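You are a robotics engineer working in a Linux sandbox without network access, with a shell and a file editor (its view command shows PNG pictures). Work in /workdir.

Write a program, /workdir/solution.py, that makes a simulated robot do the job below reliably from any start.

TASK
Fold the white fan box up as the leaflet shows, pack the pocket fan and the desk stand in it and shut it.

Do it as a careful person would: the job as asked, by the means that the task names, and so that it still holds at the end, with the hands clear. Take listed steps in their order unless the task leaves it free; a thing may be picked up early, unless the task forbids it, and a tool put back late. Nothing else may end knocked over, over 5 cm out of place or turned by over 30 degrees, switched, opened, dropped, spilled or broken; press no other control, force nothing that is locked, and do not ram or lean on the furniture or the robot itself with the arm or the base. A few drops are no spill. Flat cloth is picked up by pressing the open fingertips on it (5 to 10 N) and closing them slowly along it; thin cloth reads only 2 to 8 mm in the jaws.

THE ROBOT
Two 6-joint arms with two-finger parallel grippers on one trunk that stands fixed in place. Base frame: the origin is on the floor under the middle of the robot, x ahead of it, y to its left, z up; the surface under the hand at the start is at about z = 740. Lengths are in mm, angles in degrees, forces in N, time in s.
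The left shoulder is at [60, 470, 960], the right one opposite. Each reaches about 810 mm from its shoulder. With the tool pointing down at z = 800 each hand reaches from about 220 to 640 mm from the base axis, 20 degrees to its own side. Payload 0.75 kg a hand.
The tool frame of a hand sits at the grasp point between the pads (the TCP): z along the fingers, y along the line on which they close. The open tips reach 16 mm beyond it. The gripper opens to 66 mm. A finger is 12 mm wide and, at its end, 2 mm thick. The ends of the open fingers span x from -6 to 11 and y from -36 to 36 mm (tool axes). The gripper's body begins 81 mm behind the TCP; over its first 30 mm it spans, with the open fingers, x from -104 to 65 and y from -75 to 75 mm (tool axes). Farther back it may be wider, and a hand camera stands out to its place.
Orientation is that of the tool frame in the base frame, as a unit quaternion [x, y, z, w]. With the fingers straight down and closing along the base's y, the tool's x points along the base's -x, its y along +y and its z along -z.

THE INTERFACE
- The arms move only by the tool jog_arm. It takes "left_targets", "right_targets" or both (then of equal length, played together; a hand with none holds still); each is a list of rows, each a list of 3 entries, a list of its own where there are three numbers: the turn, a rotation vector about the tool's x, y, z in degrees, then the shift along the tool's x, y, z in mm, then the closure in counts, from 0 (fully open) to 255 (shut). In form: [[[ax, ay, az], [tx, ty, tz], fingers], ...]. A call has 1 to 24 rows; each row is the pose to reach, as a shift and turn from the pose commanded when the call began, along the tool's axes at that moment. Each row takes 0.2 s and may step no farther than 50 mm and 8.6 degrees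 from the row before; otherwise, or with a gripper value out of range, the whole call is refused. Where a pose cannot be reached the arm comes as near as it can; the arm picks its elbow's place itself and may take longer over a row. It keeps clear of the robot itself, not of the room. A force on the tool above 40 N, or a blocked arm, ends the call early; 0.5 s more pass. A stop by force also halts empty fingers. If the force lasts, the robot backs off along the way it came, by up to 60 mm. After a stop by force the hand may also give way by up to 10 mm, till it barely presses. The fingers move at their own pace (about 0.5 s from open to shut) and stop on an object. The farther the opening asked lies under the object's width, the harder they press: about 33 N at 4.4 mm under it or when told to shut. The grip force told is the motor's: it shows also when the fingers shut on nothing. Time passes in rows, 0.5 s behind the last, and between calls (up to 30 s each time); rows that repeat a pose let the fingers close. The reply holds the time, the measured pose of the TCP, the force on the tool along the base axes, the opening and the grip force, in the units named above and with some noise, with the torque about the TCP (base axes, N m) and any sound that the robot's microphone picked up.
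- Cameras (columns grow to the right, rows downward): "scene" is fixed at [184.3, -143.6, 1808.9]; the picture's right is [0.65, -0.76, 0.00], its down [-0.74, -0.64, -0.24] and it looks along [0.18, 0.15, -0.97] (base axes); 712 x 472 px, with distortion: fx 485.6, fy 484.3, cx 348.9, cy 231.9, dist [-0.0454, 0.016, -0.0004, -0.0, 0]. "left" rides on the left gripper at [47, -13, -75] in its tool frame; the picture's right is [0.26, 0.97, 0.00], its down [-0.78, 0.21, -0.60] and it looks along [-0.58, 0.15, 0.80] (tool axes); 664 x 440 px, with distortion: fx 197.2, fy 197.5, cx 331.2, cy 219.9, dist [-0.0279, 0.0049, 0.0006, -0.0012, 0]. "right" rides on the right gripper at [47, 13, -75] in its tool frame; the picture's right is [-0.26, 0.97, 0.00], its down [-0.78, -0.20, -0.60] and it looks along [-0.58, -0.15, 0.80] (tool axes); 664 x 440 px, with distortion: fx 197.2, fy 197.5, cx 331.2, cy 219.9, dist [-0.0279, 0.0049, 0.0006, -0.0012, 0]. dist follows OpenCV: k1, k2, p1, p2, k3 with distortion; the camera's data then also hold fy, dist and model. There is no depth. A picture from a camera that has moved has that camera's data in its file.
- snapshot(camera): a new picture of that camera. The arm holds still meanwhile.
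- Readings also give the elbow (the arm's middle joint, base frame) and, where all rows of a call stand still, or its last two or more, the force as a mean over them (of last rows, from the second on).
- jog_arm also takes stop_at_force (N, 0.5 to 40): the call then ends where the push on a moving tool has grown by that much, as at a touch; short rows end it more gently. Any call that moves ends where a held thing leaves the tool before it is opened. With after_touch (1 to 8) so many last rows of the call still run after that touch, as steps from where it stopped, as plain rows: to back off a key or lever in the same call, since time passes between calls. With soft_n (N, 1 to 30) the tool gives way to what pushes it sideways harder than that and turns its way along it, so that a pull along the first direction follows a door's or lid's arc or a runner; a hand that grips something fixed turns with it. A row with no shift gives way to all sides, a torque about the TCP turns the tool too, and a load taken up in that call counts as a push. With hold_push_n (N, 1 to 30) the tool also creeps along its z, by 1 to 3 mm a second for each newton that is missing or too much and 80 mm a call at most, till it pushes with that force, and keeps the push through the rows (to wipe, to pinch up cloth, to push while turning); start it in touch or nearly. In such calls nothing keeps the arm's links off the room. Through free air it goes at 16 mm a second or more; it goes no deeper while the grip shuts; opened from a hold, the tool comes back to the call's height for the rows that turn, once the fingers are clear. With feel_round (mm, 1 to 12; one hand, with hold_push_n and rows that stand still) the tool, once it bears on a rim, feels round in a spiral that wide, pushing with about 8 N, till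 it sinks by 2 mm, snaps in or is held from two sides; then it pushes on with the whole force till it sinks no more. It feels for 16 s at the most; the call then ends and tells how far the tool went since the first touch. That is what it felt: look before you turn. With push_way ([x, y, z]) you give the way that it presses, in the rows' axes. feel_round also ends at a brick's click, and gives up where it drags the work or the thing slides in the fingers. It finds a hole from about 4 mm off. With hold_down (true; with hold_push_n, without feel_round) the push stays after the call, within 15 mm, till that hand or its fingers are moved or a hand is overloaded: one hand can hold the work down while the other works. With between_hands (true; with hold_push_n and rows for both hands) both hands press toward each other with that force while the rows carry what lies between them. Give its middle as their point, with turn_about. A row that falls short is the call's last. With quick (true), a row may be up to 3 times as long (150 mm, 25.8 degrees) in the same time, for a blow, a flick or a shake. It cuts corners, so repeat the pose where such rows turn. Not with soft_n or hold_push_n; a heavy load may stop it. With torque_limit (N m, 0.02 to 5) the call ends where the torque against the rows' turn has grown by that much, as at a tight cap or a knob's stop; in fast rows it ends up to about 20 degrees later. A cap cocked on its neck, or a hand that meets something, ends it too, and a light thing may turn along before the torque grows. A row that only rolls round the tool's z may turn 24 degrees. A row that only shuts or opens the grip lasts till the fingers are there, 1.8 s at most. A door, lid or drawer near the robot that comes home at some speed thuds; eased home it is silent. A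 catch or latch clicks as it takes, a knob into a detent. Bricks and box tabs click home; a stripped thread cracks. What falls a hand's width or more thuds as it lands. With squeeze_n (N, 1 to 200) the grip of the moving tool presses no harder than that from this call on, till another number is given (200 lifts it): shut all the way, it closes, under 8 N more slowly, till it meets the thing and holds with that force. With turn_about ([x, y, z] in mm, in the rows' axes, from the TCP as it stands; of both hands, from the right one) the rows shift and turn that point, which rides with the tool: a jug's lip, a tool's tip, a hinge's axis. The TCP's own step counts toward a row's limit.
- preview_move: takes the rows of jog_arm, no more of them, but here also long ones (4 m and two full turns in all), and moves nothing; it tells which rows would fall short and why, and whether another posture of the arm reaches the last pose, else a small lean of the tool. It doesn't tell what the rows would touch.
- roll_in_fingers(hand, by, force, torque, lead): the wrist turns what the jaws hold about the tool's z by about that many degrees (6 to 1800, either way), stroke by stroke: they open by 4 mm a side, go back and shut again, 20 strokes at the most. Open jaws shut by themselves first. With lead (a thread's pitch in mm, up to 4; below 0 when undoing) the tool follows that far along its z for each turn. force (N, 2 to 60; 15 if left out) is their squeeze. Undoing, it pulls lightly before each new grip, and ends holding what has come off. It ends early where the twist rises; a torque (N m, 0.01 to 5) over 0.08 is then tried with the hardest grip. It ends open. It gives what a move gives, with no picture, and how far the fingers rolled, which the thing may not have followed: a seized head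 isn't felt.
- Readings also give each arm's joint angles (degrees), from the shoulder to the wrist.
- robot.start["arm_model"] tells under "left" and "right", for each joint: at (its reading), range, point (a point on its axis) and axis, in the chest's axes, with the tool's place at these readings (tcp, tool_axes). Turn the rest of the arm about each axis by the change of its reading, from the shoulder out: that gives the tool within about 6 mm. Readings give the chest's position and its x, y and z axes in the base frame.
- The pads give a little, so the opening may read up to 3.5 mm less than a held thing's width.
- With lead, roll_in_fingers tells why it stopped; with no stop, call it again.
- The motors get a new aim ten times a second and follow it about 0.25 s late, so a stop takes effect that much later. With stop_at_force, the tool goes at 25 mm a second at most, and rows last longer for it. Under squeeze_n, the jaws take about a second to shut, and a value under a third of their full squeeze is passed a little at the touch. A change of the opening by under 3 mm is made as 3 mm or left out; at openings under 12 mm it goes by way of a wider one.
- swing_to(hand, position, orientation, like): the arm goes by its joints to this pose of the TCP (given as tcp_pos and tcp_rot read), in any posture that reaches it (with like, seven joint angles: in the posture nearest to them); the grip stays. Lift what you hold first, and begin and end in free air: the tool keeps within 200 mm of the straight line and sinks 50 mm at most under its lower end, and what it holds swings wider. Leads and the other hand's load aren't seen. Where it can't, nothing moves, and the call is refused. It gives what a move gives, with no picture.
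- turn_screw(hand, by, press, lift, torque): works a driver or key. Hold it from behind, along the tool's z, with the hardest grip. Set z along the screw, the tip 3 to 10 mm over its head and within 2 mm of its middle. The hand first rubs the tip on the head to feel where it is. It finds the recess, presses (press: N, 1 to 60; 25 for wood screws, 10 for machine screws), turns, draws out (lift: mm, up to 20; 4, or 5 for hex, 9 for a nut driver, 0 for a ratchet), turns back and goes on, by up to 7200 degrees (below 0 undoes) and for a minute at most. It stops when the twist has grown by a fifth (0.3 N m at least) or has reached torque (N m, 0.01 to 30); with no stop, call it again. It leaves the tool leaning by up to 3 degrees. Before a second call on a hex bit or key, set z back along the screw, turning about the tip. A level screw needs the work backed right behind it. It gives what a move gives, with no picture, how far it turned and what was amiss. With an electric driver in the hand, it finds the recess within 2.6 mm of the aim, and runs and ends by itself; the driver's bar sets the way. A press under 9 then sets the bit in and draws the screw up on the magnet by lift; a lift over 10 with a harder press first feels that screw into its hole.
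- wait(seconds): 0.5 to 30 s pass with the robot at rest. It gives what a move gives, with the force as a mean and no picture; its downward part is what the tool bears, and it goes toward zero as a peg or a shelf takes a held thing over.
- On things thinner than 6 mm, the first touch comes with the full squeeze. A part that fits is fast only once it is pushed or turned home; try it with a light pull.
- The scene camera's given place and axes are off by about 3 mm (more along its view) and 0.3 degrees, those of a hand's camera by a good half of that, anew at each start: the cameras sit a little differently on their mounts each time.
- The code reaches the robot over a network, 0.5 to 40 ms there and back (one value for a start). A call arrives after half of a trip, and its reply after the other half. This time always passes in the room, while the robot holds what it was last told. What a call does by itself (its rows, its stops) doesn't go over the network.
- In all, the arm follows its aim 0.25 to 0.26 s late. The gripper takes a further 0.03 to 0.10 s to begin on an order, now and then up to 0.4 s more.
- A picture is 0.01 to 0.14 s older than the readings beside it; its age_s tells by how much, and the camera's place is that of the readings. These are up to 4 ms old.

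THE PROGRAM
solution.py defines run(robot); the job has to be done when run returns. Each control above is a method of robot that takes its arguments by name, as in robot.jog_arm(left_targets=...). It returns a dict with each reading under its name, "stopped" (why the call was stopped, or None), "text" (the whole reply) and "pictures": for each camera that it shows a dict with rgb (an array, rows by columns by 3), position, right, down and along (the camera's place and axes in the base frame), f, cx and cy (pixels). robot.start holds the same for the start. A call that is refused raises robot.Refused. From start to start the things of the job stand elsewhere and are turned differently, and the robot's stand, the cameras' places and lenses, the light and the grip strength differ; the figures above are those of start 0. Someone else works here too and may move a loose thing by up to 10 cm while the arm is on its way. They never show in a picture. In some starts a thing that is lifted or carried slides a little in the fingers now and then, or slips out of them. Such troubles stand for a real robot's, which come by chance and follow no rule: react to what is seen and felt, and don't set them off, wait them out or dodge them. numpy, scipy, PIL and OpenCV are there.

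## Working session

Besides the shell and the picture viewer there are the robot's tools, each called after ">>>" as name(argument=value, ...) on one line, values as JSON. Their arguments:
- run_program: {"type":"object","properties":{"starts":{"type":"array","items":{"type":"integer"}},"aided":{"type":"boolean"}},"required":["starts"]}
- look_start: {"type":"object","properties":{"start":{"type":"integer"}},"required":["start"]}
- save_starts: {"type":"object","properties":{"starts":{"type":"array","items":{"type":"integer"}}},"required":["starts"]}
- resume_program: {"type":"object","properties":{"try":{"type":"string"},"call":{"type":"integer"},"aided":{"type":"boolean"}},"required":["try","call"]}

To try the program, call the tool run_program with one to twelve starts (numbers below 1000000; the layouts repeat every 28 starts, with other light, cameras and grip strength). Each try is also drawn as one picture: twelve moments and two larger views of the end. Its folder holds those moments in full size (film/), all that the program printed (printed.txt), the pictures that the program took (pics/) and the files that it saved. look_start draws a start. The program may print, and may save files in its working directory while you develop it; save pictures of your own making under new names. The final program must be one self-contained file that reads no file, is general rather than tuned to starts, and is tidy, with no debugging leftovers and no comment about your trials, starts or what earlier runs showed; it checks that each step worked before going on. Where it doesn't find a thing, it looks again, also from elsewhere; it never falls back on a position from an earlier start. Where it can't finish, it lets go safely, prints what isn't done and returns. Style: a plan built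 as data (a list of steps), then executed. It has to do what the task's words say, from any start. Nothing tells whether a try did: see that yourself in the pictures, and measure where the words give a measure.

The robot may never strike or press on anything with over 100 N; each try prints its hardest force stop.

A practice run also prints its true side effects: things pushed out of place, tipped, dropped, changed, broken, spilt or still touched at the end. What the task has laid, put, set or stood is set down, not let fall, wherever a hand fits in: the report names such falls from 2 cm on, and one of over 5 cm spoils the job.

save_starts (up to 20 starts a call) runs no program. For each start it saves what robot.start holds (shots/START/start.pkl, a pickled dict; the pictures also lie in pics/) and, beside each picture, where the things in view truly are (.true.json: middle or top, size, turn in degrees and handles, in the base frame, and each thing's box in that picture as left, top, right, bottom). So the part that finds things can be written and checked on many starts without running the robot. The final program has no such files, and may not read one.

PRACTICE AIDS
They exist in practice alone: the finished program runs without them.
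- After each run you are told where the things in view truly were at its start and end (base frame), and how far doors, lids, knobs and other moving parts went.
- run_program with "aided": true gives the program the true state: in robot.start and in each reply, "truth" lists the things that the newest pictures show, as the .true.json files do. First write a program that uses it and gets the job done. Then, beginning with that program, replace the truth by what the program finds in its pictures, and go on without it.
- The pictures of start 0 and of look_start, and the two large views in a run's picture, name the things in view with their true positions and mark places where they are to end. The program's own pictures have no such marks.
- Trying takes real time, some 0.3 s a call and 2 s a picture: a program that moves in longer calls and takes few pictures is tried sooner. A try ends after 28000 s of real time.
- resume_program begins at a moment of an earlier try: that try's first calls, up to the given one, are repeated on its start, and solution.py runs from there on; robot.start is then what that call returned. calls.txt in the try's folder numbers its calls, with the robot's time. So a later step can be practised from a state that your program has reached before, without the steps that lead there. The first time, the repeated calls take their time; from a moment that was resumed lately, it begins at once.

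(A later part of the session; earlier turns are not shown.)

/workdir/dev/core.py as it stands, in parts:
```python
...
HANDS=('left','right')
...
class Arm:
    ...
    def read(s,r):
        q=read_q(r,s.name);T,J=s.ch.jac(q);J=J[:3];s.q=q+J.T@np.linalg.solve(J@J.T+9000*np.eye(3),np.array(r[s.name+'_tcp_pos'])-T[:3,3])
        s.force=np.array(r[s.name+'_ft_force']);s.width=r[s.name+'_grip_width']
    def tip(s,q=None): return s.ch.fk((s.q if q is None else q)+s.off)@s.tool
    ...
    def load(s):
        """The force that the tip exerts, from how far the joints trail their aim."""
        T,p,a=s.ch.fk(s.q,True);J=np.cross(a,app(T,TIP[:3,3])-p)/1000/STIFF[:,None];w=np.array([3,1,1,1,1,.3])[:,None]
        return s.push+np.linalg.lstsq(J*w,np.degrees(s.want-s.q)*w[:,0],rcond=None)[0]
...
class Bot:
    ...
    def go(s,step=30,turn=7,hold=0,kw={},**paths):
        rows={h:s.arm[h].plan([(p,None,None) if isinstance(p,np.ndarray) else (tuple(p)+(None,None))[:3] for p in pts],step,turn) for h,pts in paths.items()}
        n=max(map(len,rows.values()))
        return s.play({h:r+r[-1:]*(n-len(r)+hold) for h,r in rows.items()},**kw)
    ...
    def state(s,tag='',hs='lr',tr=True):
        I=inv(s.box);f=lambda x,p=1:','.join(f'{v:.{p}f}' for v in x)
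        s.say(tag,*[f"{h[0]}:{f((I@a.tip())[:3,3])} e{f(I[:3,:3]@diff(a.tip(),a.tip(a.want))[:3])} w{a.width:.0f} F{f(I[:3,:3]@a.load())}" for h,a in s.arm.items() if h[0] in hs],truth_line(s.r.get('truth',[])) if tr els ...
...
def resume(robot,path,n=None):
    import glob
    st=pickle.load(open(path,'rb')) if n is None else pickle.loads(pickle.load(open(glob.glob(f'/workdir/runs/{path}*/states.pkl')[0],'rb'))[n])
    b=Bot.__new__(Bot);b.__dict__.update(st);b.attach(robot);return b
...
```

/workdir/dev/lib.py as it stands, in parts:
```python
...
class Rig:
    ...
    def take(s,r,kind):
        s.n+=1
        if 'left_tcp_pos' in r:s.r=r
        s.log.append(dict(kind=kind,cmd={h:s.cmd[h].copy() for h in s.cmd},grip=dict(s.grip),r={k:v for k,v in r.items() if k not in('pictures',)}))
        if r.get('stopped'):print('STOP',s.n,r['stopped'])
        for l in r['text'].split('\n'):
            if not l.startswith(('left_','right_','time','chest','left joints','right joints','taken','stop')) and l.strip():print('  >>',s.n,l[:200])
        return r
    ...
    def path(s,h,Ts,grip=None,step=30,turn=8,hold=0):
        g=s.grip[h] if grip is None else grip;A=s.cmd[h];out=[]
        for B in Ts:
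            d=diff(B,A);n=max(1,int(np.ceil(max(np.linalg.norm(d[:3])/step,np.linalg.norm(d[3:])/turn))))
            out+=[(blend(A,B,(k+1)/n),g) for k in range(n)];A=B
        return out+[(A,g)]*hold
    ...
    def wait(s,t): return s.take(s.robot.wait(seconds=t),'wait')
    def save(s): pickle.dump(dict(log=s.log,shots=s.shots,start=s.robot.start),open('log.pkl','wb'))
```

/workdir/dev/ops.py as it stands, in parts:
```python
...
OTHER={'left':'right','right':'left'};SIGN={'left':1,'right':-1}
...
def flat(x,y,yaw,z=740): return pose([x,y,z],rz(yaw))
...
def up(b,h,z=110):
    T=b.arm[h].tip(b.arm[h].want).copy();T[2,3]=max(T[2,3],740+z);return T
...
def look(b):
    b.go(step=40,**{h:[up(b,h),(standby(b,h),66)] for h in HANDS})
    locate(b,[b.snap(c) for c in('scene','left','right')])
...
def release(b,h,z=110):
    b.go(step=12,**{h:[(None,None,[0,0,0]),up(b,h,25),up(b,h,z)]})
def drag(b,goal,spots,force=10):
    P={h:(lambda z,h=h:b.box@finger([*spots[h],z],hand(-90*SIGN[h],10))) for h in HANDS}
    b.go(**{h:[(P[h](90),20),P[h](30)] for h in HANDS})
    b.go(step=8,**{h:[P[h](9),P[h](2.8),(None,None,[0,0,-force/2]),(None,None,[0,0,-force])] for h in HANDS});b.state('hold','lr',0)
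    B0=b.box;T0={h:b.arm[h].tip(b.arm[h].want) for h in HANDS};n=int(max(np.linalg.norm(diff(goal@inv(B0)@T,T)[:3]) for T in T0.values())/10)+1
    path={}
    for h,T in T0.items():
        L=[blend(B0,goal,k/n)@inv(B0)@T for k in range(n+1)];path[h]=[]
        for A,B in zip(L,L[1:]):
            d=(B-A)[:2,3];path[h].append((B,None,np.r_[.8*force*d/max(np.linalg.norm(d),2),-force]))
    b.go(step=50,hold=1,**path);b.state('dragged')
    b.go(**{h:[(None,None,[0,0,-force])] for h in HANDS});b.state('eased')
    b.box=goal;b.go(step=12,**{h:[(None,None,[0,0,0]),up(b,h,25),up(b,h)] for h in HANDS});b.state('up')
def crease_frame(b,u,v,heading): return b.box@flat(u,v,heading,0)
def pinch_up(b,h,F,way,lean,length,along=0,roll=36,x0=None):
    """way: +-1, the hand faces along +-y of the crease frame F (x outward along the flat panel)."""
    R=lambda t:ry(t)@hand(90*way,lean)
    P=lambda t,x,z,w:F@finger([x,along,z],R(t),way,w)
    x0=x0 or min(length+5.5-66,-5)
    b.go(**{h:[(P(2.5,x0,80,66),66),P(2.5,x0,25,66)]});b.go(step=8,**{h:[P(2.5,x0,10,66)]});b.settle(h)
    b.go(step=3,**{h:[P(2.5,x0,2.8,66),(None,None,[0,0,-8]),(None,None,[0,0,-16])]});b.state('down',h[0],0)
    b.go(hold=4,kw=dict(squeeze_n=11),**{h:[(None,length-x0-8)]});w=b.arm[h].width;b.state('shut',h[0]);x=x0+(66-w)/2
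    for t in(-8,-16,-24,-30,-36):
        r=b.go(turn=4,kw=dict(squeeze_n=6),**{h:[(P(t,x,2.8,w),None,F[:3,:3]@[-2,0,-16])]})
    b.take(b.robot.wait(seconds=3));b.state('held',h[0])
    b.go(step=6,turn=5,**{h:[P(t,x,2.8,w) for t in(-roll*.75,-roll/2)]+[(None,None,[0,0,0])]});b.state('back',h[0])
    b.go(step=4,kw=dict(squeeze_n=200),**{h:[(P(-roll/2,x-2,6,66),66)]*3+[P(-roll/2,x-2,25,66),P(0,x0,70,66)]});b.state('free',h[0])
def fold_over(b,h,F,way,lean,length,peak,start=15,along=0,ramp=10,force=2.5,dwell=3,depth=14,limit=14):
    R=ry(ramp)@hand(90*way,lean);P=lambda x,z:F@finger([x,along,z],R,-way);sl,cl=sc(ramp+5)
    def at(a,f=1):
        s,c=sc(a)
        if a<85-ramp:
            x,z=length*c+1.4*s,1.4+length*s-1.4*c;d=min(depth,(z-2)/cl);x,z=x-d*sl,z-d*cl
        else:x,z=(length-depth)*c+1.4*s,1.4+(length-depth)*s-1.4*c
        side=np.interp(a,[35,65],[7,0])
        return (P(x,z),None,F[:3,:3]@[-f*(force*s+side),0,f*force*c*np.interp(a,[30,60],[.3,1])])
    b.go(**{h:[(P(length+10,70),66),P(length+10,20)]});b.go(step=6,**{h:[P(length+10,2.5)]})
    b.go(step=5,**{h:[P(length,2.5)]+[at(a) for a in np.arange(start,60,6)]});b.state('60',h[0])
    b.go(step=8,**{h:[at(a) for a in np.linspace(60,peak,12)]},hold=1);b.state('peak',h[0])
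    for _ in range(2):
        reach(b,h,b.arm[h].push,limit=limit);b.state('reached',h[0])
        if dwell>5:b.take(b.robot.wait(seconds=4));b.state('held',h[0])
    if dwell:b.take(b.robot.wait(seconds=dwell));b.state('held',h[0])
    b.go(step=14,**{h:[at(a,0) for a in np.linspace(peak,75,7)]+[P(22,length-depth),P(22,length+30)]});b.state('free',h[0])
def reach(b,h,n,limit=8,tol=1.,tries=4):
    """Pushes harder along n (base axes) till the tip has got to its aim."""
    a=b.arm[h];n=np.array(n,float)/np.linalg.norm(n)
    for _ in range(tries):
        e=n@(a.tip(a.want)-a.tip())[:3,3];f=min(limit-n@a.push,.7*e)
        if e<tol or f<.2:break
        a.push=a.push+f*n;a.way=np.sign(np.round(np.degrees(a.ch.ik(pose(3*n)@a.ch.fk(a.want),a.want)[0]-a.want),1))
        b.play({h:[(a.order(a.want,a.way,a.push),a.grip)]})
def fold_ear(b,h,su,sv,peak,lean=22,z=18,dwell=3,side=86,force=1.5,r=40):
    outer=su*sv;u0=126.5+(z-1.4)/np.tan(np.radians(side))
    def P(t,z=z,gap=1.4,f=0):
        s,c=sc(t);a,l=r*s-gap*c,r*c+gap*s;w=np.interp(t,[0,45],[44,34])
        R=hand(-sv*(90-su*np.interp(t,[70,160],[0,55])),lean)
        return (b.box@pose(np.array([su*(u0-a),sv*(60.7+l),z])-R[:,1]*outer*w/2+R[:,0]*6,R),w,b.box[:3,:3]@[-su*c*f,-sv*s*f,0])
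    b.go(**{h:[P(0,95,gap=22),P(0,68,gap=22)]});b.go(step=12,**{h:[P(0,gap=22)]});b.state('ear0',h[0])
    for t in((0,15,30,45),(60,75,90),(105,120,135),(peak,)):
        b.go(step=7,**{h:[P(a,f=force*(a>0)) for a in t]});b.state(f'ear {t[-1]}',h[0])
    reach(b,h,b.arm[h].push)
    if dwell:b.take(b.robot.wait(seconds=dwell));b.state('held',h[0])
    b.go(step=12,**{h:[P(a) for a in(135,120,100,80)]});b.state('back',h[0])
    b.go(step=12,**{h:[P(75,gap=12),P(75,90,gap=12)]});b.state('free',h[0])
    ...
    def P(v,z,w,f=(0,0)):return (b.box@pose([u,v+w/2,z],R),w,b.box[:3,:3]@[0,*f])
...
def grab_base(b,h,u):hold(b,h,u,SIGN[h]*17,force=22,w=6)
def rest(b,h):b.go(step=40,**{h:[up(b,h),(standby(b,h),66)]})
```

```bash
cd /workdir; cat dev/vis.py dev/o dev/show.py
```

```text
from lib import *
from scipy.spatial import cKDTree
HALF=1.4
def sym(pts): return pts+[(-u,v) for u,v in pts[::-1]]
def flip(pts,su,sv=1): return [(su*u,sv*v) for u,v in pts]
EAR=[(129.8,60.7),(177.5,60.7),(177.5,101),(167.7,120.7),(129.8,120.7)]
WING=[(122,-123.5),(132,-126.5),(141,-133),(150,-143),(159,-157),(167,-172),(167,-211),(122,-228)]
# name: parent, point on the crease, fold axis, outline
PANELS={'base':(None,None,None,sym([(126.5,-64.1),(126.5,64.1)])),
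 'front':('base',(0,64.1),(1,0),sym([(127.5,64.1),(127.5,117.2)])),
 'rim':('front',(0,117.2),(1,0),sym([(123.5,117.2),(123.5,123.9)])),
 'inner':('rim',(0,123.9),(1,0),sym([(123.5,123.9),(120.5,175.5),(87.5,175.5),(85.5,178.5),(54.5,178.5),(52.5,175.5)])),
 'back':('base',(0,-64.1),(-1,0),sym([(126.5,-117),(126.5,-64.1)])),
 'lid':('back',(0,-117),(-1,0),sym([(122,-235.2),(122,-117)])),
 'flap':('lid',(0,-235.2),(-1,0),sym([(105,-279.7),(117,-235.2)]))}
for su,e in((1,'far'),(-1,'near')):
    PANELS[e+' side']=('base',(su*126.5,0),(0,-su),flip([(126.5,-60.7),(179.7,-60.7),(179.7,60.7),(126.5,60.7)],su))
    PANELS[e+' front ear']=(e+' side',(0,60.7),(1,0),flip(EAR,su))
    PANELS[e+' back ear']=(e+' side',(0,-60.7),(-1,0),flip(EAR,su,-1))
    PANELS[e+' wing']=('lid',(su*122,0),(0,-su),flip(WING,su))
TRUTH={'front wall':'front','wall top':'rim','inner wall':'inner','back wall':'back','lid':'lid','lid flap':'flap'}
for a,b in(('left','far'),('right','near')):
    TRUTH.update({a+' side':b+' side',a+' front ear':b+' front ear',a+' back ear':b+' back ear',a+' lid wing':b+' wing'})
def truth_folds(tr):
    return {TRUTH[t['name'][14:]]:t['now'] for t in tr if t['name'][14:] in TRUTH}
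def frames(folds):
    F={}
    for n,(par,pt,ax,_) in PANELS.items():
        if par is None:F[n]=np.eye(4);continue
        R=rexp(np.array([*ax,0.])*np.radians(folds.get(n,0)));p=np.array([*pt,HALF])
        F[n]=F[par]@pose(p-R@p,R)
    return F
def _samples(step=4):
    P,D,K=[],[],[]
    for k,(n,(_,_,_,o)) in enumerate(PANELS.items()):
        o=np.array(o,float)
        for a,b in zip(o,np.roll(o,-1,0)):
            L=np.linalg.norm(b-a);m=max(1,int(L/step))
            for z in(0,2*HALF):
                for t in(np.arange(m)+.5)/m:P.append([*(a+(b-a)*t),z]);D.append([*((b-a)/L),0]);K.append(k)
    return np.array(P),np.array(D),np.array(K)
SP,SD,SK=_samples()
def place(folds,idx=slice(None),d=0):
    F=np.array(list(frames(folds).values()))[SK[idx]]
    return np.einsum('nij,nj->ni',F[:,:3,:3],SP[idx]+d*SD[idx])+F[:,:3,3]
def silhouette(pic,M,folds,up=2):
    """M: box -> camera. Samples on the outline of the box's picture, with outward normals."""
    H,W=pic['rgb'].shape[:2];mask=np.zeros((H*up,W*up),np.uint8)
    Q=app(M,place(folds));px=project(pic,Q)
    ok=(Q[:,2]>8)&(np.hypot(Q[:,0],Q[:,1])<2.4*Q[:,2])
    for k in range(len(PANELS)):
        for z in(0,2*HALF):
            s=(SK==k)&(SP[:,2]==z)&(Q[:,2]>8)
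            if s.sum()>2:cv2.fillPoly(mask,[np.round((np.clip(px[s],-3000,3000)*up+(up-1)/2)*8).astype(np.int32)],1,shift=3)
    mask=cv2.morphologyEx(mask,cv2.MORPH_CLOSE,np.ones((5,5),np.uint8))
    t=project(pic,app(M,place(folds,d=.5)))-px;t/=np.linalg.norm(t,axis=1)[:,None]+1e-9;n=np.c_[t[:,1],-t[:,0]]
    ok&=(px[:,0]>4)&(px[:,0]<W-5)&(px[:,1]>4)&(px[:,1]<H-5)
    i=np.flatnonzero(ok)
    def at(d):
        x=np.round((px[i]+d*n[i])*up+(up-1)/2).astype(int);return mask[x[:,1],x[:,0]]
    a,b=at(1.1)|at(3),at(-1.1)|at(-3);k=a!=b
    return i[k],(n[i]*np.where(a,-1,1)[:,None])[k],mask[::up,::up]
def edges(pic):
    """Sub-pixel points where white card meets the wooden top, with normals toward the top."""
    im=cv2.GaussianBlur(pic['rgb'].astype(np.float32),(0,0),.8);R,G,B=im[...,0],im[...,1],im[...,2]
    warm=np.log((R+8)/(B+8))
    gx,gy=cv2.Sobel(B,cv2.CV_32F,1,0)/8,cv2.Sobel(B,cv2.CV_32F,0,1)/8;g=np.hypot(gx,gy)
    y,x=np.nonzero(g[4:-4,4:-4]>5);x=x+4;y=y+4;n=-np.c_[gx[y,x],gy[y,x]]/g[y,x][:,None];p=np.c_[x,y].astype(np.float32)
    from scipy.ndimage import map_coordinates as mc
    def at(a,d):q=p+d*n;return mc(a,[q[:,1],q[:,0]],order=1,mode='nearest')
    a,b,c=at(g,-1),g[y,x],at(g,1);k=(b>=a)&(b>c)
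    p=(p+n*(.5*(a-c)/np.minimum(a-2*b+c,-1e-6))[:,None])[k];n=n[k]
    wo,wi=at(warm,3.5),at(warm,-3);bo,bi=at(B,3.5),at(B,-3)
    k=(wo-wi>.17)&(bi>1.3*bo)&(at(R,3.5)>.25*at(R,-3))&(bi>45)
    return p[k],n[k]
def twist(x): return pose(x[:3],rexp(np.radians(x[3:6])))
def fit_view(pic,C,folds={},gates=(40,25,15,8,4,2.5,2.5),sig=(30,30,30,10,10,10),E=None):
    """C: camera in box frame; refined."""
    ep,en=E or edges(pic);x=np.zeros(6)
    if len(ep)<20:return C,0,9,None
    tree=None
    for gate in gates:
        i,n,_=silhouette(pic,inv(C@twist(x)),folds);P=place(folds,i)
        if len(i)<10:return C,0,9,None
        tree=cKDTree(np.c_[ep,en*gate*1.5])
        for it in range(3):
            f=lambda x:project(pic,app(inv(C@twist(x)),P))
            px=f(x);d,j=tree.query(np.c_[px,n*gate*1.5]);k=d<gate*1.3
            r=((px-ep[j])*n).sum(1);J=np.stack([((f(x+1e-2*e)-px)*n).sum(1)*100 for e in np.eye(6)],1)
            w=k/(1+(r/(gate/4))**2);Pi=np.diag(1/np.array(sig)**2.)
            Hs=J.T@(J*w[:,None])+Pi;x-=np.linalg.solve(Hs,J.T@(w*r)+Pi@x)
    return C@twist(x),int(k.sum()),float(np.sqrt((w*r*r).sum()/max(w.sum(),1e-6))),Hs
def draw(pic,M,folds={},E=True,S=2):
    im=cv2.resize(pic['rgb'],None,fx=S,fy=S,interpolation=cv2.INTER_CUBIC)
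    if E:
        for p in edges(pic)[0]:im[int(p[1]*S+S/2),int(p[0]*S+S/2)]=(0,0,255)
    i,n,_=silhouette(pic,M,folds)
    for p in project(pic,app(M,place(folds,i))):cv2.circle(im,(int(p[0]*S+S/2),int(p[1]*S+S/2)),1,(255,0,0),-1)
    return im
def grid(ims,out,cols=3):
    h=max(i.shape[0] for i in ims);w=max(i.shape[1] for i in ims);W=np.zeros((h*((len(ims)+cols-1)//cols),w*cols,3),np.uint8)
    for k,i in enumerate(ims):W[h*(k//cols):h*(k//cols)+i.shape[0],w*(k%cols):w*(k%cols)+i.shape[1]]=i
    cv2.imwrite(out,W[...,::-1])
#!/bin/bash
cd /workdir; d=$(ls -dt runs/*_start* | head -1); echo $d; cat $d/out.txt | cut -c1-260 | tail -${N:-80}
ulimit -v 2500000; export OMP_NUM_THREADS=1
[ -n "$1" ] && timeout 100 python3 dev/show.py - "$@"
true
import sys,glob; sys.path.insert(0,'/workdir/dev')
from vis import *
def last(): return sorted(glob.glob('/workdir/runs/*_start*'),key=lambda p:__import__('os').path.getmtime(p))[-1]
if __name__=='__main__':
    d=last() if sys.argv[1]=='-' else glob.glob('/workdir/runs/'+sys.argv[1]+'*')[0]
    L=pickle.load(open(d+'/log.pkl','rb'));ims=[];ns=[int(x) for x in sys.argv[3:]]
    S=[s for s in L['shots'] if s['n'] in ns] if ns[0]>0 else L['shots'][ns[0]:]
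    for s in S:
        im=s['pic']['rgb']
        if s['cam']=='scene':
            c=project(s['pic'],app(inv(s['eye'])@s['box'],[0,-20,40]));r=s['pic']['f']*290/np.linalg.norm(s['eye'][:3,3]-s['box'][:3,3])
            im=cv2.resize(cv2.getRectSubPix(im,(int(2*r),int(1.5*r)),tuple(map(float,c))),(500,375),interpolation=cv2.INTER_CUBIC)
        else: im=cv2.resize(im[::-1,::-1],(500,331),interpolation=cv2.INTER_AREA)
        im=im.copy();cv2.putText(im,f"{s['n']} {s['cam']} {s['tag']}",(4,14),0,.5,(255,255,0));ims.append(im)
    grid(ims,'/tmp/m.png',int(sys.argv[2]))
```

View /workdir/start0/pics/000_scene.png

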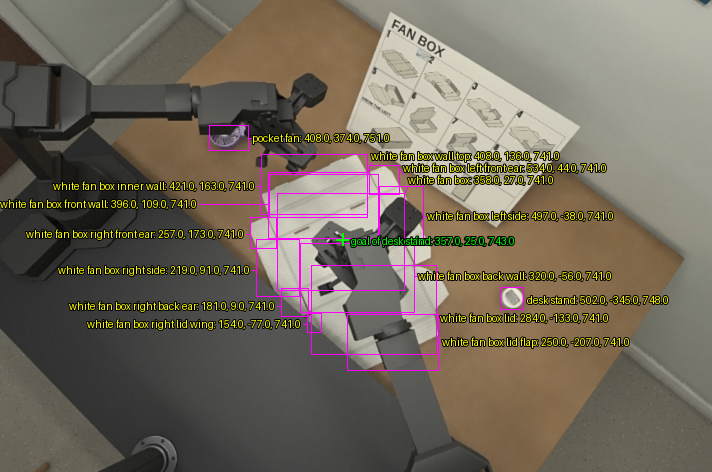

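```bash
cd /workdir; ls runs/031_start21 runs/031_start21/film; cat runs/031_start21/out.txt | cut -c1-250; python3 -c "
import json;print(json.dumps(json.load(open('shots/21/pics/000_scene.true.json')),indent=0)[:6000].replace('\n',' '))"
```

```text
runs/031_start21:
calls.txt
film
film.png
log.pkl
out.txt
pics
printed.txt
solution.py
states.pkl

runs/031_start21/film:
00_350s.png
01_350s.png
02_370s.png
03_370s.png
04_370s.png
05_370s.png
06_372s.png
07_372s.png
08_372s.png
09_372s.png
10_372s.png
11_372s.png
208 s l:-44.6,59.5,22.5 e-4.6,0.5,-7.5 w66 F-0.4,-0.6,-5.3 | 416,26,741 y-9 front=88 inner=73 Fbe=67 Ffe=90 Fs=87 Nbe=85 Nfe=90 Ns=87 rim=65
209 p l:-46.5,57.5,21.5 e-3.5,0.5,-4.5 w66 F1.5,-0.5,1.5 | 416,26,741 y-9
210 shut l:-48.6,61.7,19.7 e-5.6,4.7,-6.3 w8 F4.5,-4.2,0.1 | 416,26,741 y-9 front=90 inner=113 rim=67
210 23.6
211 p l:-48.5,61.6,19.6 e-5.5,4.6,-6.4 w8 F4.3,-4.1,-4.7 | 416,26,741 y-9
212 p l:-48.5,61.6,19.6 e-5.5,4.6,-6.4 w8 F4.1,-3.9,-10.5 | 416,26,741 y-9
213 p l:-48.5,61.6,19.5 e-5.5,4.6,-6.5 w8 F3.6,-3.4,-15.9 | 416,26,741 y-9
214 p l:-48.4,61.4,19.4 e-5.4,4.4,-6.6 w8 F2.3,-2.2,-20.5 | 416,26,741 y-9
216 p l:-48.5,61.8,19.6 e-5.5,4.8,-6.4 w8 F2.8,-2.7,2.9 | 416,26,741 y-9
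217 open l:-49.2,59.7,19.5 e-6.2,2.7,-6.5 w30 F2.2,-0.5,4.1 | 416,26,741 y-9 front=89 inner=101 rim=59
218 f9 l:-42.9,56.8,109.4 e0.1,-0.2,-0.6 w30 F-1.3,0.6,1.1 | 416,26,741 y-9 front=52 inner=66 Fs=80 Nfe=85 Ns=85 rim=38
224 locate 3 3 [-0.   3.8  0.1] res [ 1.2  3.7 15.5] box [415.2  31.4] -9.0 | 416,27,742 y-9 Ffe=85
{ "time_s": 0.0, "things": [ { "name": "white fan box", "centre": [ 393.0, 94.0, 741.0 ], "size": [ 253.0, 128.0, 3.0 ], "yaw": -178.0, "tilt": 0, "foot_top_z": [ 740.0, 743.0 ], "box": [ 308, 189, 371, 296 ] }, { "name": "pocket fan", "centre": [ 329.0, 394.0, 751.0 ], "size": [ 160.0, 76.0, 22.0 ], "yaw": 43.0, "tilt": 0, "foot_top_z": [ 740.0, 762.0 ], "box": [ 181, 244, 237, 302 ] }, { "name": "white fan box inside", "top": [ 393.0, 93.0, 743.0 ], "size": [ 226.0, 91.0 ], "yaw": -178.0 }, { "name": "desk stand", "centre": [ 471.0, -259.0, 748.0 ], "size": [ 46.0, 46.0, 17.0 ], "yaw": -125.0, "tilt": 0, "foot_top_z": [ 740.0, 757.0 ], "box": [ 476, 193, 497, 213 ] }, { "name": "white fan box inner wall", "centre": [ 388.0, 244.0, 741.0 ], "handles": [ [ 388.0, 262.0, 741.0 ] ], "moves": "turns", "axis": [ 1.0, 0.03, 0.0 ], "pivot": [ 389.0, 218.0, 741.0 ], "now": -0.0, "shut_open": [ 90.0, 0.0 ], "box": [ 260, 195, 287, 297 ] }, { "name": "white fan box wall top", "centre": [ 389.0, 215.0, 741.0 ], "moves": "turns", "axis": [ 1.0, 0.03, 0.0 ], "pivot": [ 389.0, 211.0, 741.0 ], "now": -0.0, "shut_open": [ 90.0, 0.0 ], "box": [ 283, 195, 290, 297 ] }, { "name": "white fan box front wall", "centre": [ 390.0, 185.0, 741.0 ], "moves": "turns", "axis": [ 1.0, 0.03, 0.0 ], "pivot": [ 391.0, 158.0, 741.0 ], "now": -0.0, "shut_open": [ 90.0, 0.0 ], "box": [ 285, 193, 314, 299 ] }, { "name": "white fan box left front ear", "centre": [ 543.0, 189.0, 741.0 ], "handles":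 [ [ 532.0, 212.0, 741.0 ] ], "moves": "turns", "axis": [ 1.0, 0.03, 0.0 ], "pivot": [ 545.0, 160.0, 741.0 ], "now": -0.0, "shut_open": [ 90.0, 0.0 ], "box": [ 284, 174, 310, 194 ] }, { "name": "white fan box right back ear", "centre": [ 243.0, -1.0, 741.0 ], "handles": [ [ 248.0, -23.0, 741.0 ] ], "moves": "turns", "axis": [ -1.0, -0.03, 0.0 ], "pivot": [ 242.0, 29.0, 741.0 ], "now": 0.0, "shut_open": [ 90.0, 0.0 ], "box": [ 370, 291, 397, 314 ] }, { "name": "white fan box right lid wing", "centre": [ 258.0, -90.0, 741.0 ], "handles": [ [ 241.0, -103.0, 741.0 ] ], "moves": "turns", "axis": [ -0.03, 1.0, 0.0 ], "pivot": [ 277.0, -86.0, 741.0 ], "now": 0.0, "shut_open": [ 90.0, 0.0 ], "box": [ 397, 284, 443, 306 ] }, { "name": "white fan box back wall", "centre": [ 396.0, 4.0, 741.0 ], "moves": "turns", "axis": [ -1.0, -0.03, 0.0 ], "pivot": [ 395.0, 30.0, 741.0 ], "now": -0.0, "shut_open": [ 90.0, 0.0 ], "box": [ 361, 188, 395, 292 ] }, { "name": "white fan box right side", "centre": [ 240.0, 89.0, 741.0 ], "moves": "turns", "axis": [ -0.03, 1.0, 0.0 ], "pivot": [ 267.0, 90.0, 741.0 ], "now": 0.0, "shut_open": [ 90.0, 0.0 ], "box": [ 315, 292, 371, 319 ] }, { "name": "white fan box lid", "centre": [ 399.0, -82.0, 741.0 ], "moves": "turns", "axis": [ -1.0, -0.03, 0.0 ], "pivot": [ 397.0, -23.0, 741.0 ], "now": -0.0, "shut_open": [ 90.0, 0.0 ], "box": [ 384, 188, 447, 289 ] }, { "name": "white fan box left side", "centre": [ 546.0, 99.0, 741.0 ], "moves": "turns", "axis": [ 0.03, -1.0, 0.0 ], "pivot": [ 520.0, 98.0, 741.0 ], "now": 0.0, "shut_open": [ 90.0, 0.0 ], "box": [ 308, 169, 361, 193 ] }, { "name": "white fan box lid flap", "centre": [ 402.0, -163.0, 741.0 ], "handles": [ [ 402.0, -178.0, 741.0 ] ], "moves": "turns", "axis": [ -1.0, -0.03, 0.0 ], "pivot": [ 401.0,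 -141.0, 741.0 ], "now": -0.0, "shut_open": [ 90.0, 0.0 ], "box": [ 441, 189, 465, 282 ] }, { "name": "white fan box right front ear", "centre": [ 237.0, 179.0, 741.0 ], "handles": [ [ 241.0, 202.0, 741.0 ] ], "moves": "turns", "axis": [ 1.0, 0.03, 0.0 ], "pivot": [ 238.0, 150.0, 741.0 ], "now": -0.0, "shut_open": [ 90.0, 0.0 ], "box": [ 289, 297, 316, 319 ] } ] }
```

```bash
cd /workdir; cat dev/leaf.py; ls -la /tmp/*.png | tail -30; ls pics | head
```

```text
import sys; sys.path.insert(0,'/workdir/dev')
from vis import *
import glob
best=[]
for d in sorted(glob.glob('shots/*')):
    s=pickle.load(open(d+'/start.pkl','rb'))
    print(d,list(s['pictures'].keys())); break
L=pickle.load(open('runs/003_start3/log.pkl','rb')) if glob.glob('runs/003_start3/log.pkl') else None
print(glob.glob('runs/003_start3/*'),glob.glob('runs/003_start3/pics/*'))
-rw-r--r-- 1 agent agent  632282 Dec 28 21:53 /tmp/m.png
-rw-r--r-- 1 agent agent 4926493 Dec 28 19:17 /tmp/m0.png
-rw-r--r-- 1 agent agent 5109074 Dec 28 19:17 /tmp/m1.png
-rw-r--r-- 1 agent agent 5411196 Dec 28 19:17 /tmp/m2.png
```

```bash
cd /workdir; for r in 020 025 026 027 028 032; do echo "== $r"; sed -n '3,40p' runs/${r}_start21/solution.py; done; cat runs/027_start21/out.txt | cut -c1-170 | tail -30
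```

```text
== 020
def run(robot):
    b=resume(robot,'/workdir/runs/007_start21/state29.pkl')
    try: exp(b)
    finally: b.save()
def exp(b):
    look(b)
    drag(b,flat(325,65,-8),dict(left=(0,165),right=(0,-265)));look(b)
    pinch_up(b,'left',crease_frame(b,126.5,0,0),-1,0,53.2,along=45);look(b)
    hold(b,'right',-30)
    fold_over(b,'left',crease_frame(b,126.5,0,0),-1,30,53.2,155,along=35,ramp=6,start=8)
    b.go(left=[up(b,'left'),standby(b,'left')]);b.snap('left')
    fold_ear(b,'left',1,1,20)
    b.go(left=[up(b,'left'),standby(b,'left')]);b.snap('left');release(b,'right');look(b)
== 025
def run(robot):
    b=resume(robot,'024',105)
    try: exp(b)
    finally: b.save()
def exp(b):
    drag(b,flat(405,10,-10),dict(left=(0,165),right=(0,-265)));look(b)
    pinch_up(b,'left',crease_frame(b,-126.5,0,180),1,0,53.2,along=-45);look(b)
    hold(b,'right',50,force=22)
    fold_over(b,'left',crease_frame(b,-126.5,0,180),1,15,53.2,145,along=-35,ramp=6,start=8,dwell=12)
    fold_ear(b,'left',-1,1,152,side=85)
    release(b,'right');look(b)
    hold(b,'left',50,force=22)
    fold_ear(b,'right',-1,-1,152)
    release(b,'left');look(b)
== 026
def run(robot):
    b=resume(robot,'025',114)
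    try: exp(b)
    finally: b.save()
def ok(b,h,T):
    a=b.arm[h];C=T@inv(TIP);D=inv(a.cmd)@C
    r=b.robot.preview_move(**{h+'_targets':[[np.degrees(rlog(D[:3,:3])).tolist(),D[:3,3].tolist(),0]]})
    return r['text']
def exp(b):
    b.say(ok(b,'left',pose([330,80,730],hand(-90))));b.say(ok(b,'left',pose([230,80,730],hand(-90))))
    good=lambda T:'body' not in ok(b,'left',T)
    for name,R,z in(('-90',hand(-90),730),('-90',hand(-90),742),('-90',hand(-90),748),('-90',hand(-90),754),('-110',hand(-110),730),('-90 l20',hand(-90,20),742),('0',hand(0),742),('180',hand(180),742)):
        lo,hi=190,320
        for _ in range(6):
            m=(lo+hi)/2
            if good(pose([m,80,z],R)):hi=m
            else:lo=m
        b.say(name,z,hi)
== 027
def run(robot):
    b=resume(robot,'025',114)
    try: exp(b)
    finally: b.save()
def exp(b):
    drag(b,flat(418,15,-10),dict(left=(0,165),right=(0,-265)));look(b)
    pinch_up(b,'left',crease_frame(b,-126.5,0,180),1,0,53.2,along=-45);look(b)
    hold(b,'right',50,force=22)
    fold_over(b,'left',crease_frame(b,-126.5,0,180),1,15,53.2,145,along=-35,ramp=6,start=8,dwell=12)
    fold_ear(b,'left',-1,1,152,side=85)
    release(b,'right');look(b)
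    hold(b,'left',50,force=22)
    fold_ear(b,'right',-1,-1,152)
    release(b,'left');look(b)
== 028
def run(robot):
    b=resume(robot,'027',177)
    try: exp(b)
    finally: b.save()
def exp(b):
    b.go(left=[b.box@pose([-30,150,110],hand(-135)),b.box@pose([-30,150,100],hand(180))])
    pinch_up(b,'left',crease_frame(b,0,119,90),1,0,56.5,along=30)
    b.go(left=[b.box@pose([-30,150,110],hand(180))]);locate(b,[b.snap('right'),b.snap('scene')])
    hold(b,'right',40,-12,lean=38,force=22,w=20)
    roll_front(b,'left')
    release(b,'right');b.go(left=[b.box@pose([-30,150,110],hand(-135))]);look(b)
== 032
def run(robot):
    b=resume(robot,'027',177)
    try: exp(b)
    finally: b.save()
def exp(b):
    drag(b,flat(368,10,-4),dict(left=(0,165),right=(0,-265)));look(b)
    b.go(left=[b.box@pose([30,150,110],hand(0))])
    pinch_up(b,'left',crease_frame(b,0,123.9,90),-1,0,51.6,along=-30,x0=-2.5)
    b.go(left=[b.box@pose([30,150,110],hand(0))]);locate(b,[b.snap('right'),b.snap('scene')])
    hold(b,'right',-40,-12,lean=30,force=22,w=20)
    roll_front(b,'left')
    press_rim(b,'right')
    b.go(kw=dict(squeeze_n=30),hold=3,left=[(None,0)]);b.state('shut')
    b.snap('right');b.snap('scene')
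133 held l:-148.3,45.4,18.5 e-1.7,0.4,-1.4 w54 F4.8,-0.5,-12.6 | 410,24,742 y-9 Ns=42
134 back l:-151.7,44.1,11.0 e-0.9,-0.9,-0.8 w54 F0.5,1.4,2.4 | 413,22,742 y-9 Ns=20
135 free l:-151.8,45.1,69.4 e0.4,0.1,-0.6 w66 F-0.9,0.7,1.4 | 414,22,742 y-9
139 locate 3 3 [ 1.  -1.7 -0.1] res [11.3  2.4  1.1] box [414.2  23.4] -9.0 | 414,22,742 y-9
141 hold r:47.4,-17.1,6.5 e-2.6,2.7,0.7 w66 F1.6,-0.5,-21.7 
144 60 l:-120.7,28.0,36.7 e1.4,-1.2,0.8 w66 F3.1,1.5,2.4 | 416,23,741 y-10 Fbe=61 Fs=80 Ns=57
145 peak l:-64.6,26.2,31.5 e-2.1,-3.0,1.4 w66 F3.8,0.4,-3.9 | 416,23,741 y-10 Nbe=-8 Nfe=-8 Ns=139
146 held l:-63.1,25.8,30.5 e-0.6,-3.4,0.4 w66 F1.1,2.4,-1.0 | 416,23,741 y-9 Nbe=-14 Nfe=-14 Ns=141
147 free l:-114.2,29.1,88.7 e1.6,-0.1,0.5 w66 F-1.2,0.5,0.5 | 416,23,741 y-9 Nbe=-0 Nfe=-0 Ns=84
149 ear0 l:-129.2,107.3,15.1 e-1.0,1.0,-2.6 w44 F-2.8,3.0,5.5 | 416,23,741 y-9
150 ear 45 l:-81.8,96.0,17.1 e2.0,0.5,-0.6 w34 F-1.8,-0.1,2.8 r:48.6,-16.7,6.5 e-1.4,3.1,0.7 w66 F0.0,-2.2,-20.7 | 416,23,741 y-9 Nfe=42 Ns=88
151 ear 90 l:-69.5,64.8,17.6 e0.9,0.8,-0.1 w34 F-2.6,-0.9,0.7 r:48.6,-16.7,6.5 e-1.4,3.1,0.7 w66 F0.0,-2.2,-20.7 | 416,23,741 y-9 Nfe=87
152 ear 135 l:-82.5,26.5,16.6 e-0.3,-0.3,-1.2 w34 F-2.9,-0.3,0.6 r:48.7,-16.6,6.4 e-1.3,3.2,0.6 w66 F-0.1,-2.5,-20.5 | 416,23,741 y-9 Nfe=134 Ns=79
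153 ear 152 l:-92.8,16.2,17.5 e0.1,-0.4,-0.3 w34 F-2.1,-1.0,-0.6 r:48.7,-16.6,6.4 e-1.3,3.2,0.6 w66 F-0.3,-2.6,-20.6 | 416,23,741 y-9 Nfe=150 Ns=77
153 reached l:-92.8,16.2,17.5 e0.1,-0.4,-0.3 w34 F-2.1,-1.0,-0.6 r:48.7,-16.6,6.4 e-1.3,3.2,0.6 w66 F-0.3,-2.6,-20.6 | 416,23,741 y-9
154 held l:-92.5,15.6,17.6 e0.5,-1.0,-0.2 w34 F-2.6,-0.4,-0.5 | 416,23,741 y-9
155 back l:-71.7,72.1,17.7 e-0.2,-0.7,-0.0 w34 F0.3,0.2,0.1 | 416,23,741 y-9 Nfe=86
156 free l:-74.8,86.0,88.2 e0.6,-1.3,0.4 w34 F-0.4,1.6,1.6 | 417,23,741 y-9
161 locate 3 3 [ 2.   0.9 -0.4] res [1.  2.1 1.8] box [416.3  24. ] -9.4 | 417,22,742 y-10 Fbe=66
163 hold l:51.1,17.9,5.6 e1.1,-1.9,-0.2 w66 F-4.4,4.5,-17.8 
165 ear0 r:-129.4,-107.8,15.5 e0.4,-1.5,-2.3 w44 F-0.8,-0.5,2.7 | 417,22,741 y-10 Ffe=56
166 ear 45 l:51.1,18.0,5.5 e1.1,-1.8,-0.3 w66 F-4.9,4.7,-17.9 r:-85.7,-95.0,16.7 e-0.2,0.5,-1.1 w34 F0.8,-0.7,2.5 | 417,22,741 y-10 Nbe=39 Ns=88
167 ear 90 l:51.1,18.0,5.5 e1.1,-1.8,-0.3 w66 F-4.9,4.7,-17.9 r:-72.8,-61.1,18.4 e-0.8,2.9,0.6 w34 F-0.1,-0.6,1.2 | 417,22,741 y-10 Nbe=90 Ns=85
168 ear 135 l:51.1,18.0,5.5 e1.1,-1.8,-0.3 w66 F-4.9,4.8,-17.9 r:-84.2,-25.1,18.5 e-0.3,1.7,0.8 w34 F-1.8,-1.1,1.2 | 417,22,741 y-10 Nbe=133 Ns=78
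169 ear 152 l:51.1,18.1,5.5 e1.1,-1.7,-0.3 w66 F-4.8,4.6,-18.0 r:-95.2,-15.1,17.8 e-0.6,1.4,0.1 w34 F-2.4,-1.6,0.8 | 417,22,741 y-10 Nbe=150 Ns=77
169 reached l:51.1,18.1,5.5 e1.1,-1.7,-0.3 w66 F-4.8,4.6,-18.0 r:-95.2,-15.1,17.8 e-0.6,1.4,0.1 w34 F-2.4,-1.6,0.8 | 417,22,741 y-10
170 held r:-95.3,-14.7,17.9 e-0.7,1.8,0.1 w34 F-2.3,-1.7,0.8 | 417,22,741 y-10
171 back r:-71.5,-73.2,17.8 e1.6,-0.4,0.1 w34 F-1.6,-0.9,0.2 | 417,22,741 y-10 Nbe=86
172 free r:-76.6,-86.1,88.1 e0.4,1.2,0.3 w34 F-1.7,-3.2,1.0 | 417,22,741 y-10
177 locate 3 3 [-0.5 -0.1  0.1] res [0.6 1.6 1.9] box [415.8  24. ] -9.3 | 416,23,742 y-10 Ffe=68
```

```bash
cd /workdir; python3 - <<'E'
import re
s=open('dev/ops.py').read()
a=s.index("    b.go(step=50,hold=1,**path);b.state('dragged')");e=s.index("def crease_frame")
s=s[:a]+"""    M0={h:b.arm[h].tip()[:2,3] for h in HANDS}
    for h in HANDS:
        B,_,f=path[h][-1];path[h].append((B,None,np.r_[1.35*f[:2],-force]))
    b.go(step=50,hold=1,**path);b.state('dragged')
    b.go(**{h:[(None,None,[0,0,-force])] for h in HANDS})
    (a0,b0),(a1,b1)=M0.values(),[b.arm[h].tip()[:2,3] for h in HANDS];ang=lambda d:np.degrees(np.arctan2(d[1],d[0]))
    b.box=flat(*(a1+b1)/2,ang(a1-b1),0)@inv(flat(*(a0+b0)/2,ang(a0-b0),0))@B0
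    b.go(step=12,**{h:[(None,None,[0,0,0]),up(b,h,25),up(b,h)] for h in HANDS})
"""+s[e:]
a=s.index("    b.go(step=3,**{h:[P(2.5,x0,2.8,66),(None,None,[0,0,-8])");e=s.index("def fold_over")
s=s[:a]+"""    b.go(step=3,**{h:[P(2.5,x0,2.8,66),(None,None,[0,0,-10]),(None,None,[0,0,-20])]})
    b.go(hold=4,kw=dict(squeeze_n=12),**{h:[(None,length-x0-8)]});w=b.arm[h].width;x=x0+(66-w)/2
    b.go(turn=4,**{h:[(P(t,x,2.8,w),None,F[:3,:3]@[-2,0,-20]) for t in(-8,-roll)]})
    b.take(b.robot.wait(seconds=3));b.state('held',h[0])
    b.go(step=6,turn=5,**{h:[P(t,x,2.8,w) for t in(-roll*.75,-roll/2)]+[(None,None,[0,0,0])]})
    b.go(step=4,kw=dict(squeeze_n=200),**{h:[(P(-roll/2,x-2,6,66),66)]*3+[P(-roll/2,x-2,25,66),P(0,x0,70,66)]});b.state('free',h[0])
"""+s[e:]
s=s.replace("depth=14,limit=14)","depth=14,limit=10)")
s=s.replace("""    for _ in range(2):
        reach(b,h,b.arm[h].push,limit=limit);b.state('reached',h[0])
        if dwell>5:b.take(b.robot.wait(seconds=4));b.state('held',h[0])
""","""    reach(b,h,b.arm[h].push,limit=limit);b.state('reached',h[0])
""")
s=s.replace("""    b.go(**{h:[P(0,95,gap=22),P(0,68,gap=22)]});b.go(step=12,**{h:[P(0,gap=22)]});b.state('ear0',h[0])
    for t in((0,15,30,45),(60,75,90),(105,120,135),(peak,)):
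        b.go(step=7,**{h:[P(a,f=force*(a>0)) for a in t]});b.state(f'ear {t[-1]}',h[0])
""","""    b.go(**{h:[P(0,95,gap=24),P(0,68,gap=24)]});b.go(step=12,**{h:[P(0,gap=24)]});b.state('ear0',h[0])
    b.go(step=7,**{h:[P(a,f=force*(a>0)) for a in(*range(0,140,15),peak)]});b.state('ear',h[0])
""").replace("b.take(b.robot.wait(seconds=dwell));b.state('held',h[0])\n    b.go(step=12,**{h:[P(a) for a in(135,120,100,80)]});b.state('back',h[0])\n    b.go(step=12,**{h:[P(75,gap=12)","b.take(b.robot.wait(seconds=dwell))\n    b.go(step=12,**{h:[P(a) for a in(135,120,100,80)]+[P(75,gap=12)")
open('dev/ops.py','w').write(s)
E
cat > solution.py <<'E'
import sys; sys.path.insert(0,'/workdir/dev')
from ops import *
def run(robot):
    b=resume(robot,'020',58)
    try: exp(b)
    finally: b.save()
SP=dict(left=(0,165),right=(0,-265))
def exp(b):
    grab_base(b,'right',-45)
    fold_over(b,'left',crease_frame(b,126.5,0,0),-1,30,53.2,152,along=35,ramp=6,start=8,dwell=10)
    release(b,'right');look(b)
    drag(b,flat(420,15,-10),SP);look(b)
    pinch_up(b,'left',crease_frame(b,-126.5,0,180),1,0,53.2,along=-45);look(b)
    grab_base(b,'right',45)
    fold_over(b,'left',crease_frame(b,-126.5,0,180),1,15,53.2,152,along=-35,ramp=6,start=8,dwell=10)
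    release(b,'right');look(b)
    drag(b,flat(372,15,-6),SP);look(b)
    for h,sv in(('left',1),('right',-1)):
        for su in(1,-1):
            grab_base(b,OTHER[h],-45*su);fold_ear(b,h,su,sv,152);rest(b,h);release(b,OTHER[h])
        look(b)
E
sed -n '/^def fold_ear/,/^def on_inner/p' dev/ops.py
```

```text
def fold_ear(b,h,su,sv,peak,lean=22,z=18,dwell=3,side=86,force=1.5,r=40):
    outer=su*sv;u0=126.5+(z-1.4)/np.tan(np.radians(side))
    def P(t,z=z,gap=1.4,f=0):
        s,c=sc(t);a,l=r*s-gap*c,r*c+gap*s;w=np.interp(t,[0,45],[44,34])
        R=hand(-sv*(90-su*np.interp(t,[70,160],[0,55])),lean)
        return (b.box@pose(np.array([su*(u0-a),sv*(60.7+l),z])-R[:,1]*outer*w/2+R[:,0]*6,R),w,b.box[:3,:3]@[-su*c*f,-sv*s*f,0])
    b.go(**{h:[P(0,95,gap=24),P(0,68,gap=24)]});b.go(step=12,**{h:[P(0,gap=24)]});b.state('ear0',h[0])
    b.go(step=7,**{h:[P(a,f=force*(a>0)) for a in(*range(0,140,15),peak)]});b.state('ear',h[0])
    reach(b,h,b.arm[h].push)
    if dwell:b.take(b.robot.wait(seconds=dwell))
    b.go(step=12,**{h:[P(a) for a in(135,120,100,80)]+[P(75,gap=12),P(75,90,gap=12)]});b.state('free',h[0])
def on_inner(front,roll,r,out=1.4):
```

>>> resume_program(try="020_start21", call=58, aided=true)

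```text
start 21: the program crashed; ended at 166 s after 43 calls; force stops 0; side effects: fan box is still touched; picture: runs/035_start21/film.png
truly, at the start (base frame, mm): white fan box middle [393.0, 94.0, 741.0], turned -178.0 degrees; pocket fan middle [329.0, 394.0, 751.0], turned 43.0 degrees; white fan box inside top [393.0, 93.0, 743.0], turned -178.0 degrees; desk stand middle [471.0, -259.0, 748.0], turned -125.0 degrees; white fan box inner wall middle [388.0, 244.0, 741.0], turned to -0.0 degrees (shut 90.0, open 0.0); white fan box wall top middle [389.0, 215.0, 741.0], turned to -0.0 degrees (shut 90.0, open 0.0); white fan box front wall middle [390.0, 185.0, 741.0], turned to -0.0 degrees (shut 90.0, open 0.0); white fan box left front ear middle [543.0, 189.0, 741.0], turned to -0.0 degrees (shut 90.0, open 0.0); white fan box right back ear middle [243.0, -1.0, 741.0], turned to 0.0 degrees (shut 90.0, open 0.0); white fan box right lid wing middle [258.0, -90.0, 741.0], turned to 0.0 degrees (shut 90.0, open 0.0); white fan box back wall middle [396.0, 4.0, 741.0], turned to -0.0 degrees (shut 90.0, open 0.0); white fan box right side middle [240.0, 89.0, 741.0], turned to 0.0 degrees (shut 90.0, open 0.0); white fan box lid middle [399.0, -82.0, 741.0], turned to -0.0 degrees (shut 90.0, open 0.0); white fan box left side middle [546.0, 99.0, 741.0], turned to 0.0 degrees (shut 90.0, open 0.0); white fan box lid flap middle [402.0, -163.0, 741.0], turned to -0.0 degrees (shut 90.0, open 0.0); white fan box right front ear middle [237.0, 179.0, 741.0], turned to -0.0 degrees (shut 90.0, open 0.0)
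truly, at the end (base frame, mm): white fan box middle [412.0, 19.0, 741.0], turned 171.0 degrees; pocket fan middle [329.0, 394.0, 751.0], turned 43.0 degrees; white fan box inside top [411.0, 18.0, 743.0], turned 171.0 degrees; desk stand middle [498.0, -274.0, 748.0], turned -123.0 degrees; white fan box right side middle [261.0, 43.0, 748.0], turned to 13.7 degrees (shut 90.0, open 0.0); white fan box right front ear middle [275.0, 132.0, 748.0], turned to 0.0 degrees (shut 90.0, open 0.0); white fan box left side middle [536.0, 0.0, 768.0], turned to 90.9 degrees (shut 90.0, open 0.0); white fan box back wall middle [398.0, -70.0, 741.0], turned to 0.0 degrees (shut 90.0, open 0.0); white fan box left back ear middle [537.0, -88.0, 768.0], turned to -30.0 degrees (shut 90.0, open 0.0); white fan box front wall middle [426.0, 109.0, 742.0], turned to 0.0 degrees (shut 90.0, open 0.0); white fan box right back ear middle [247.0, -46.0, 748.0], turned to 0.0 degrees (shut 90.0, open 0.0); white fan box left front ear middle [564.0, 83.0, 768.0], turned to -29.8 degrees (shut 90.0, open 0.0); white fan box wall top middle [431.0, 139.0, 742.0], turned to -0.0 degrees (shut 90.0, open 0.0); white fan box lid middle [384.0, -155.0, 742.0], turned to -0.0 degrees (shut 90.0, open 0.0); white fan box inner wall middle [435.0, 168.0, 742.0], turned to 0.0 degrees (shut 90.0, open 0.0); white fan box left lid wing middle [523.0, -180.0, 742.0], turned to 0.0 degrees (shut 90.0, open 0.0)
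truly, parts that move: white fan box inner wall turns from 90 (shut) to 0 (open) degrees: -0 at the start, -0 to -0 on the way, 0 at the end; white fan box wall top turns from 90 (shut) to 0 (open) degrees: -0 at the start, -0 to -0 on the way, -0 at the end; white fan box front wall turns from 90 (shut) to 0 (open) degrees: -0 at the start, -0 to -0 on the way, 0 at the end; white fan box left front ear turns from 90 (shut) to 0 (open) degrees: -0 at the start, -62.9 to -0 on the way, -29.8 at the end; white fan box right back ear turns from 90 (shut) to 0 (open) degrees: 0 at the start, 0 to 0 on the way, 0 at the end; white fan box right lid wing turns from 90 (shut) to 0 (open) degrees: 0 at the start, 0 to 0 on the way, 0 at the end; white fan box back wall turns from 90 (shut) to 0 (open) degrees: -0 at the start, -0 to -0 on the way, 0 at the end; white fan box right side turns from 90 (shut) to 0 (open) degrees: 0 at the start, 0 to 39.6 on the way, 13.7 at the end
Traceback (most recent call last):
  File "solution.py", line 5, in run
    try: exp(b)
         ~~~^^^
  File "solution.py", line 15, in exp
    fold_over(b,'left',crease_frame(b,-126.5,0,180),1,15,53.2,152,along=-35,ramp=6,start=8,dwell=10)
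    ~~~~~~~~~^^^^^^^^^^^^^^^^^^^^^^^^^^^^^^^^^^^^^^^^^^^^^^^^^^^^^^^^^^^^^^^^^^^^^^^^^^^^^^^^^^^^^^^
  File "/workdir/dev/ops.py", line 75, in fold_over
    b.go(**{h:[(P(length+10,70),66),P(length+10,20)]});b.go(step=6,**{h:[P(length+10,2.5)]})
                                                       ~~~~^^^^^^^^^^^^^^^^^^^^^^^^^^^^^^^^^
  File "/workdir/dev/core.py", line 84, in go
    return s.play({h:r+r[-1:]*(n-len(r)+hold) for h,r in rows.items()},**kw)
           ~~~~~~^^^^^^^^^^^^^^^^^^^^^^^^^^^^^^^^^^^^^^^^^^^^^^^^^^^^^^^^^^^
  File "/workdir/dev/core.py", line 79, in play
    if 'out of reach' in r['text']:raise RuntimeError('out of reach')
                                   ^^^^^^^^^^^^^^^^^^^^^^^^^^^^^^^^^^
RuntimeError: out of reach
```

```bash
cd /workdir; dev/o 3 -3 | cut -c1-200
```

```text
runs/035_start21
60 hold r:-44.6,-9.3,6.5 e0.4,2.5,0.7 w6 F-1.4,-5.4,-18.9 
63 60 l:119.3,29.7,33.1 e-2.9,-0.1,-4.3 w66 F-3.7,0.3,2.8 | 332,66,741 y-6 Fs=56
64 peak l:66.0,30.8,32.5 e6.0,1.0,5.0 w66 F-5.2,-0.2,-5.5 | 332,66,741 y-6 Fbe=-5 Ffe=-5 Fs=137
66 reached l:63.6,30.9,28.8 e3.5,1.1,1.3 w66 F-9.0,1.2,-8.8 | 332,66,741 y-6 Fbe=-19 Ffe=-19 Fs=144
67 held l:59.5,31.4,22.5 e-0.5,1.6,-5.0 w66 F-10.0,4.1,-2.7 | 332,66,741 y-6 Fbe=-64 Ffe=-63 Fs=156
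68 free l:115.8,29.9,90.3 e-0.2,0.1,0.7 w66 F1.7,-1.3,-1.0 | 332,66,741 y-6 Fbe=-30 Ffe=-30 Fs=91
73 locate 2 3 [-1.6  1.1  0.9] res [1.3 1.3] box [331.2  66.3] -5.8 | 332,66,742 y-6
75 hold l:-1.3,159.8,2.7 e-1.3,0.7,-1.1 w20 F-0.8,0.6,-7.9 r:-0.4,-259.8,3.4 e-0.4,-0.7,-0.4 w20 F-0.5,-0.0,-9.6 
76 dragged l:110.6,116.0,2.8 e5.4,-0.6,-1.1 w21 F1.6,-0.1,-2.7 r:75.4,-298.5,3.5 e1.0,2.0,-0.3 w20 F8.8,-7.8,-6.4 | 414,20,742 y-9
82 locate 3 3 [-13.3   4.3   2. ] res [1.2 2.  0.9] box [412.3  21.7] -8.7 | 413,20,742 y-9
91 held l:-147.9,45.3,17.9 e-1.3,0.3,-2.2 w52 F5.3,-1.0,-16.3 | 410,20,742 y-9 Ns=14
93 free l:-150.7,46.4,69.0 e1.5,1.4,-1.0 w66 F-1.7,-0.1,1.6 | 411,19,742 y-9
97 locate 3 3 [-0.8 -0.9 -0. ] res [3.3 2.5 0.5] box [411.3  20.9] -8.7 | 411,19,742 y-9
99 hold r:45.5,-11.1,6.5 e0.5,0.7,0.7 w5 F-0.8,-1.6,-21.2 
101 >> left hand out of reach, approached as far as the arm can: row 3 (row 3: the arm would meet the robot's body; short by 5.0 mm and 0.0 degrees)
```

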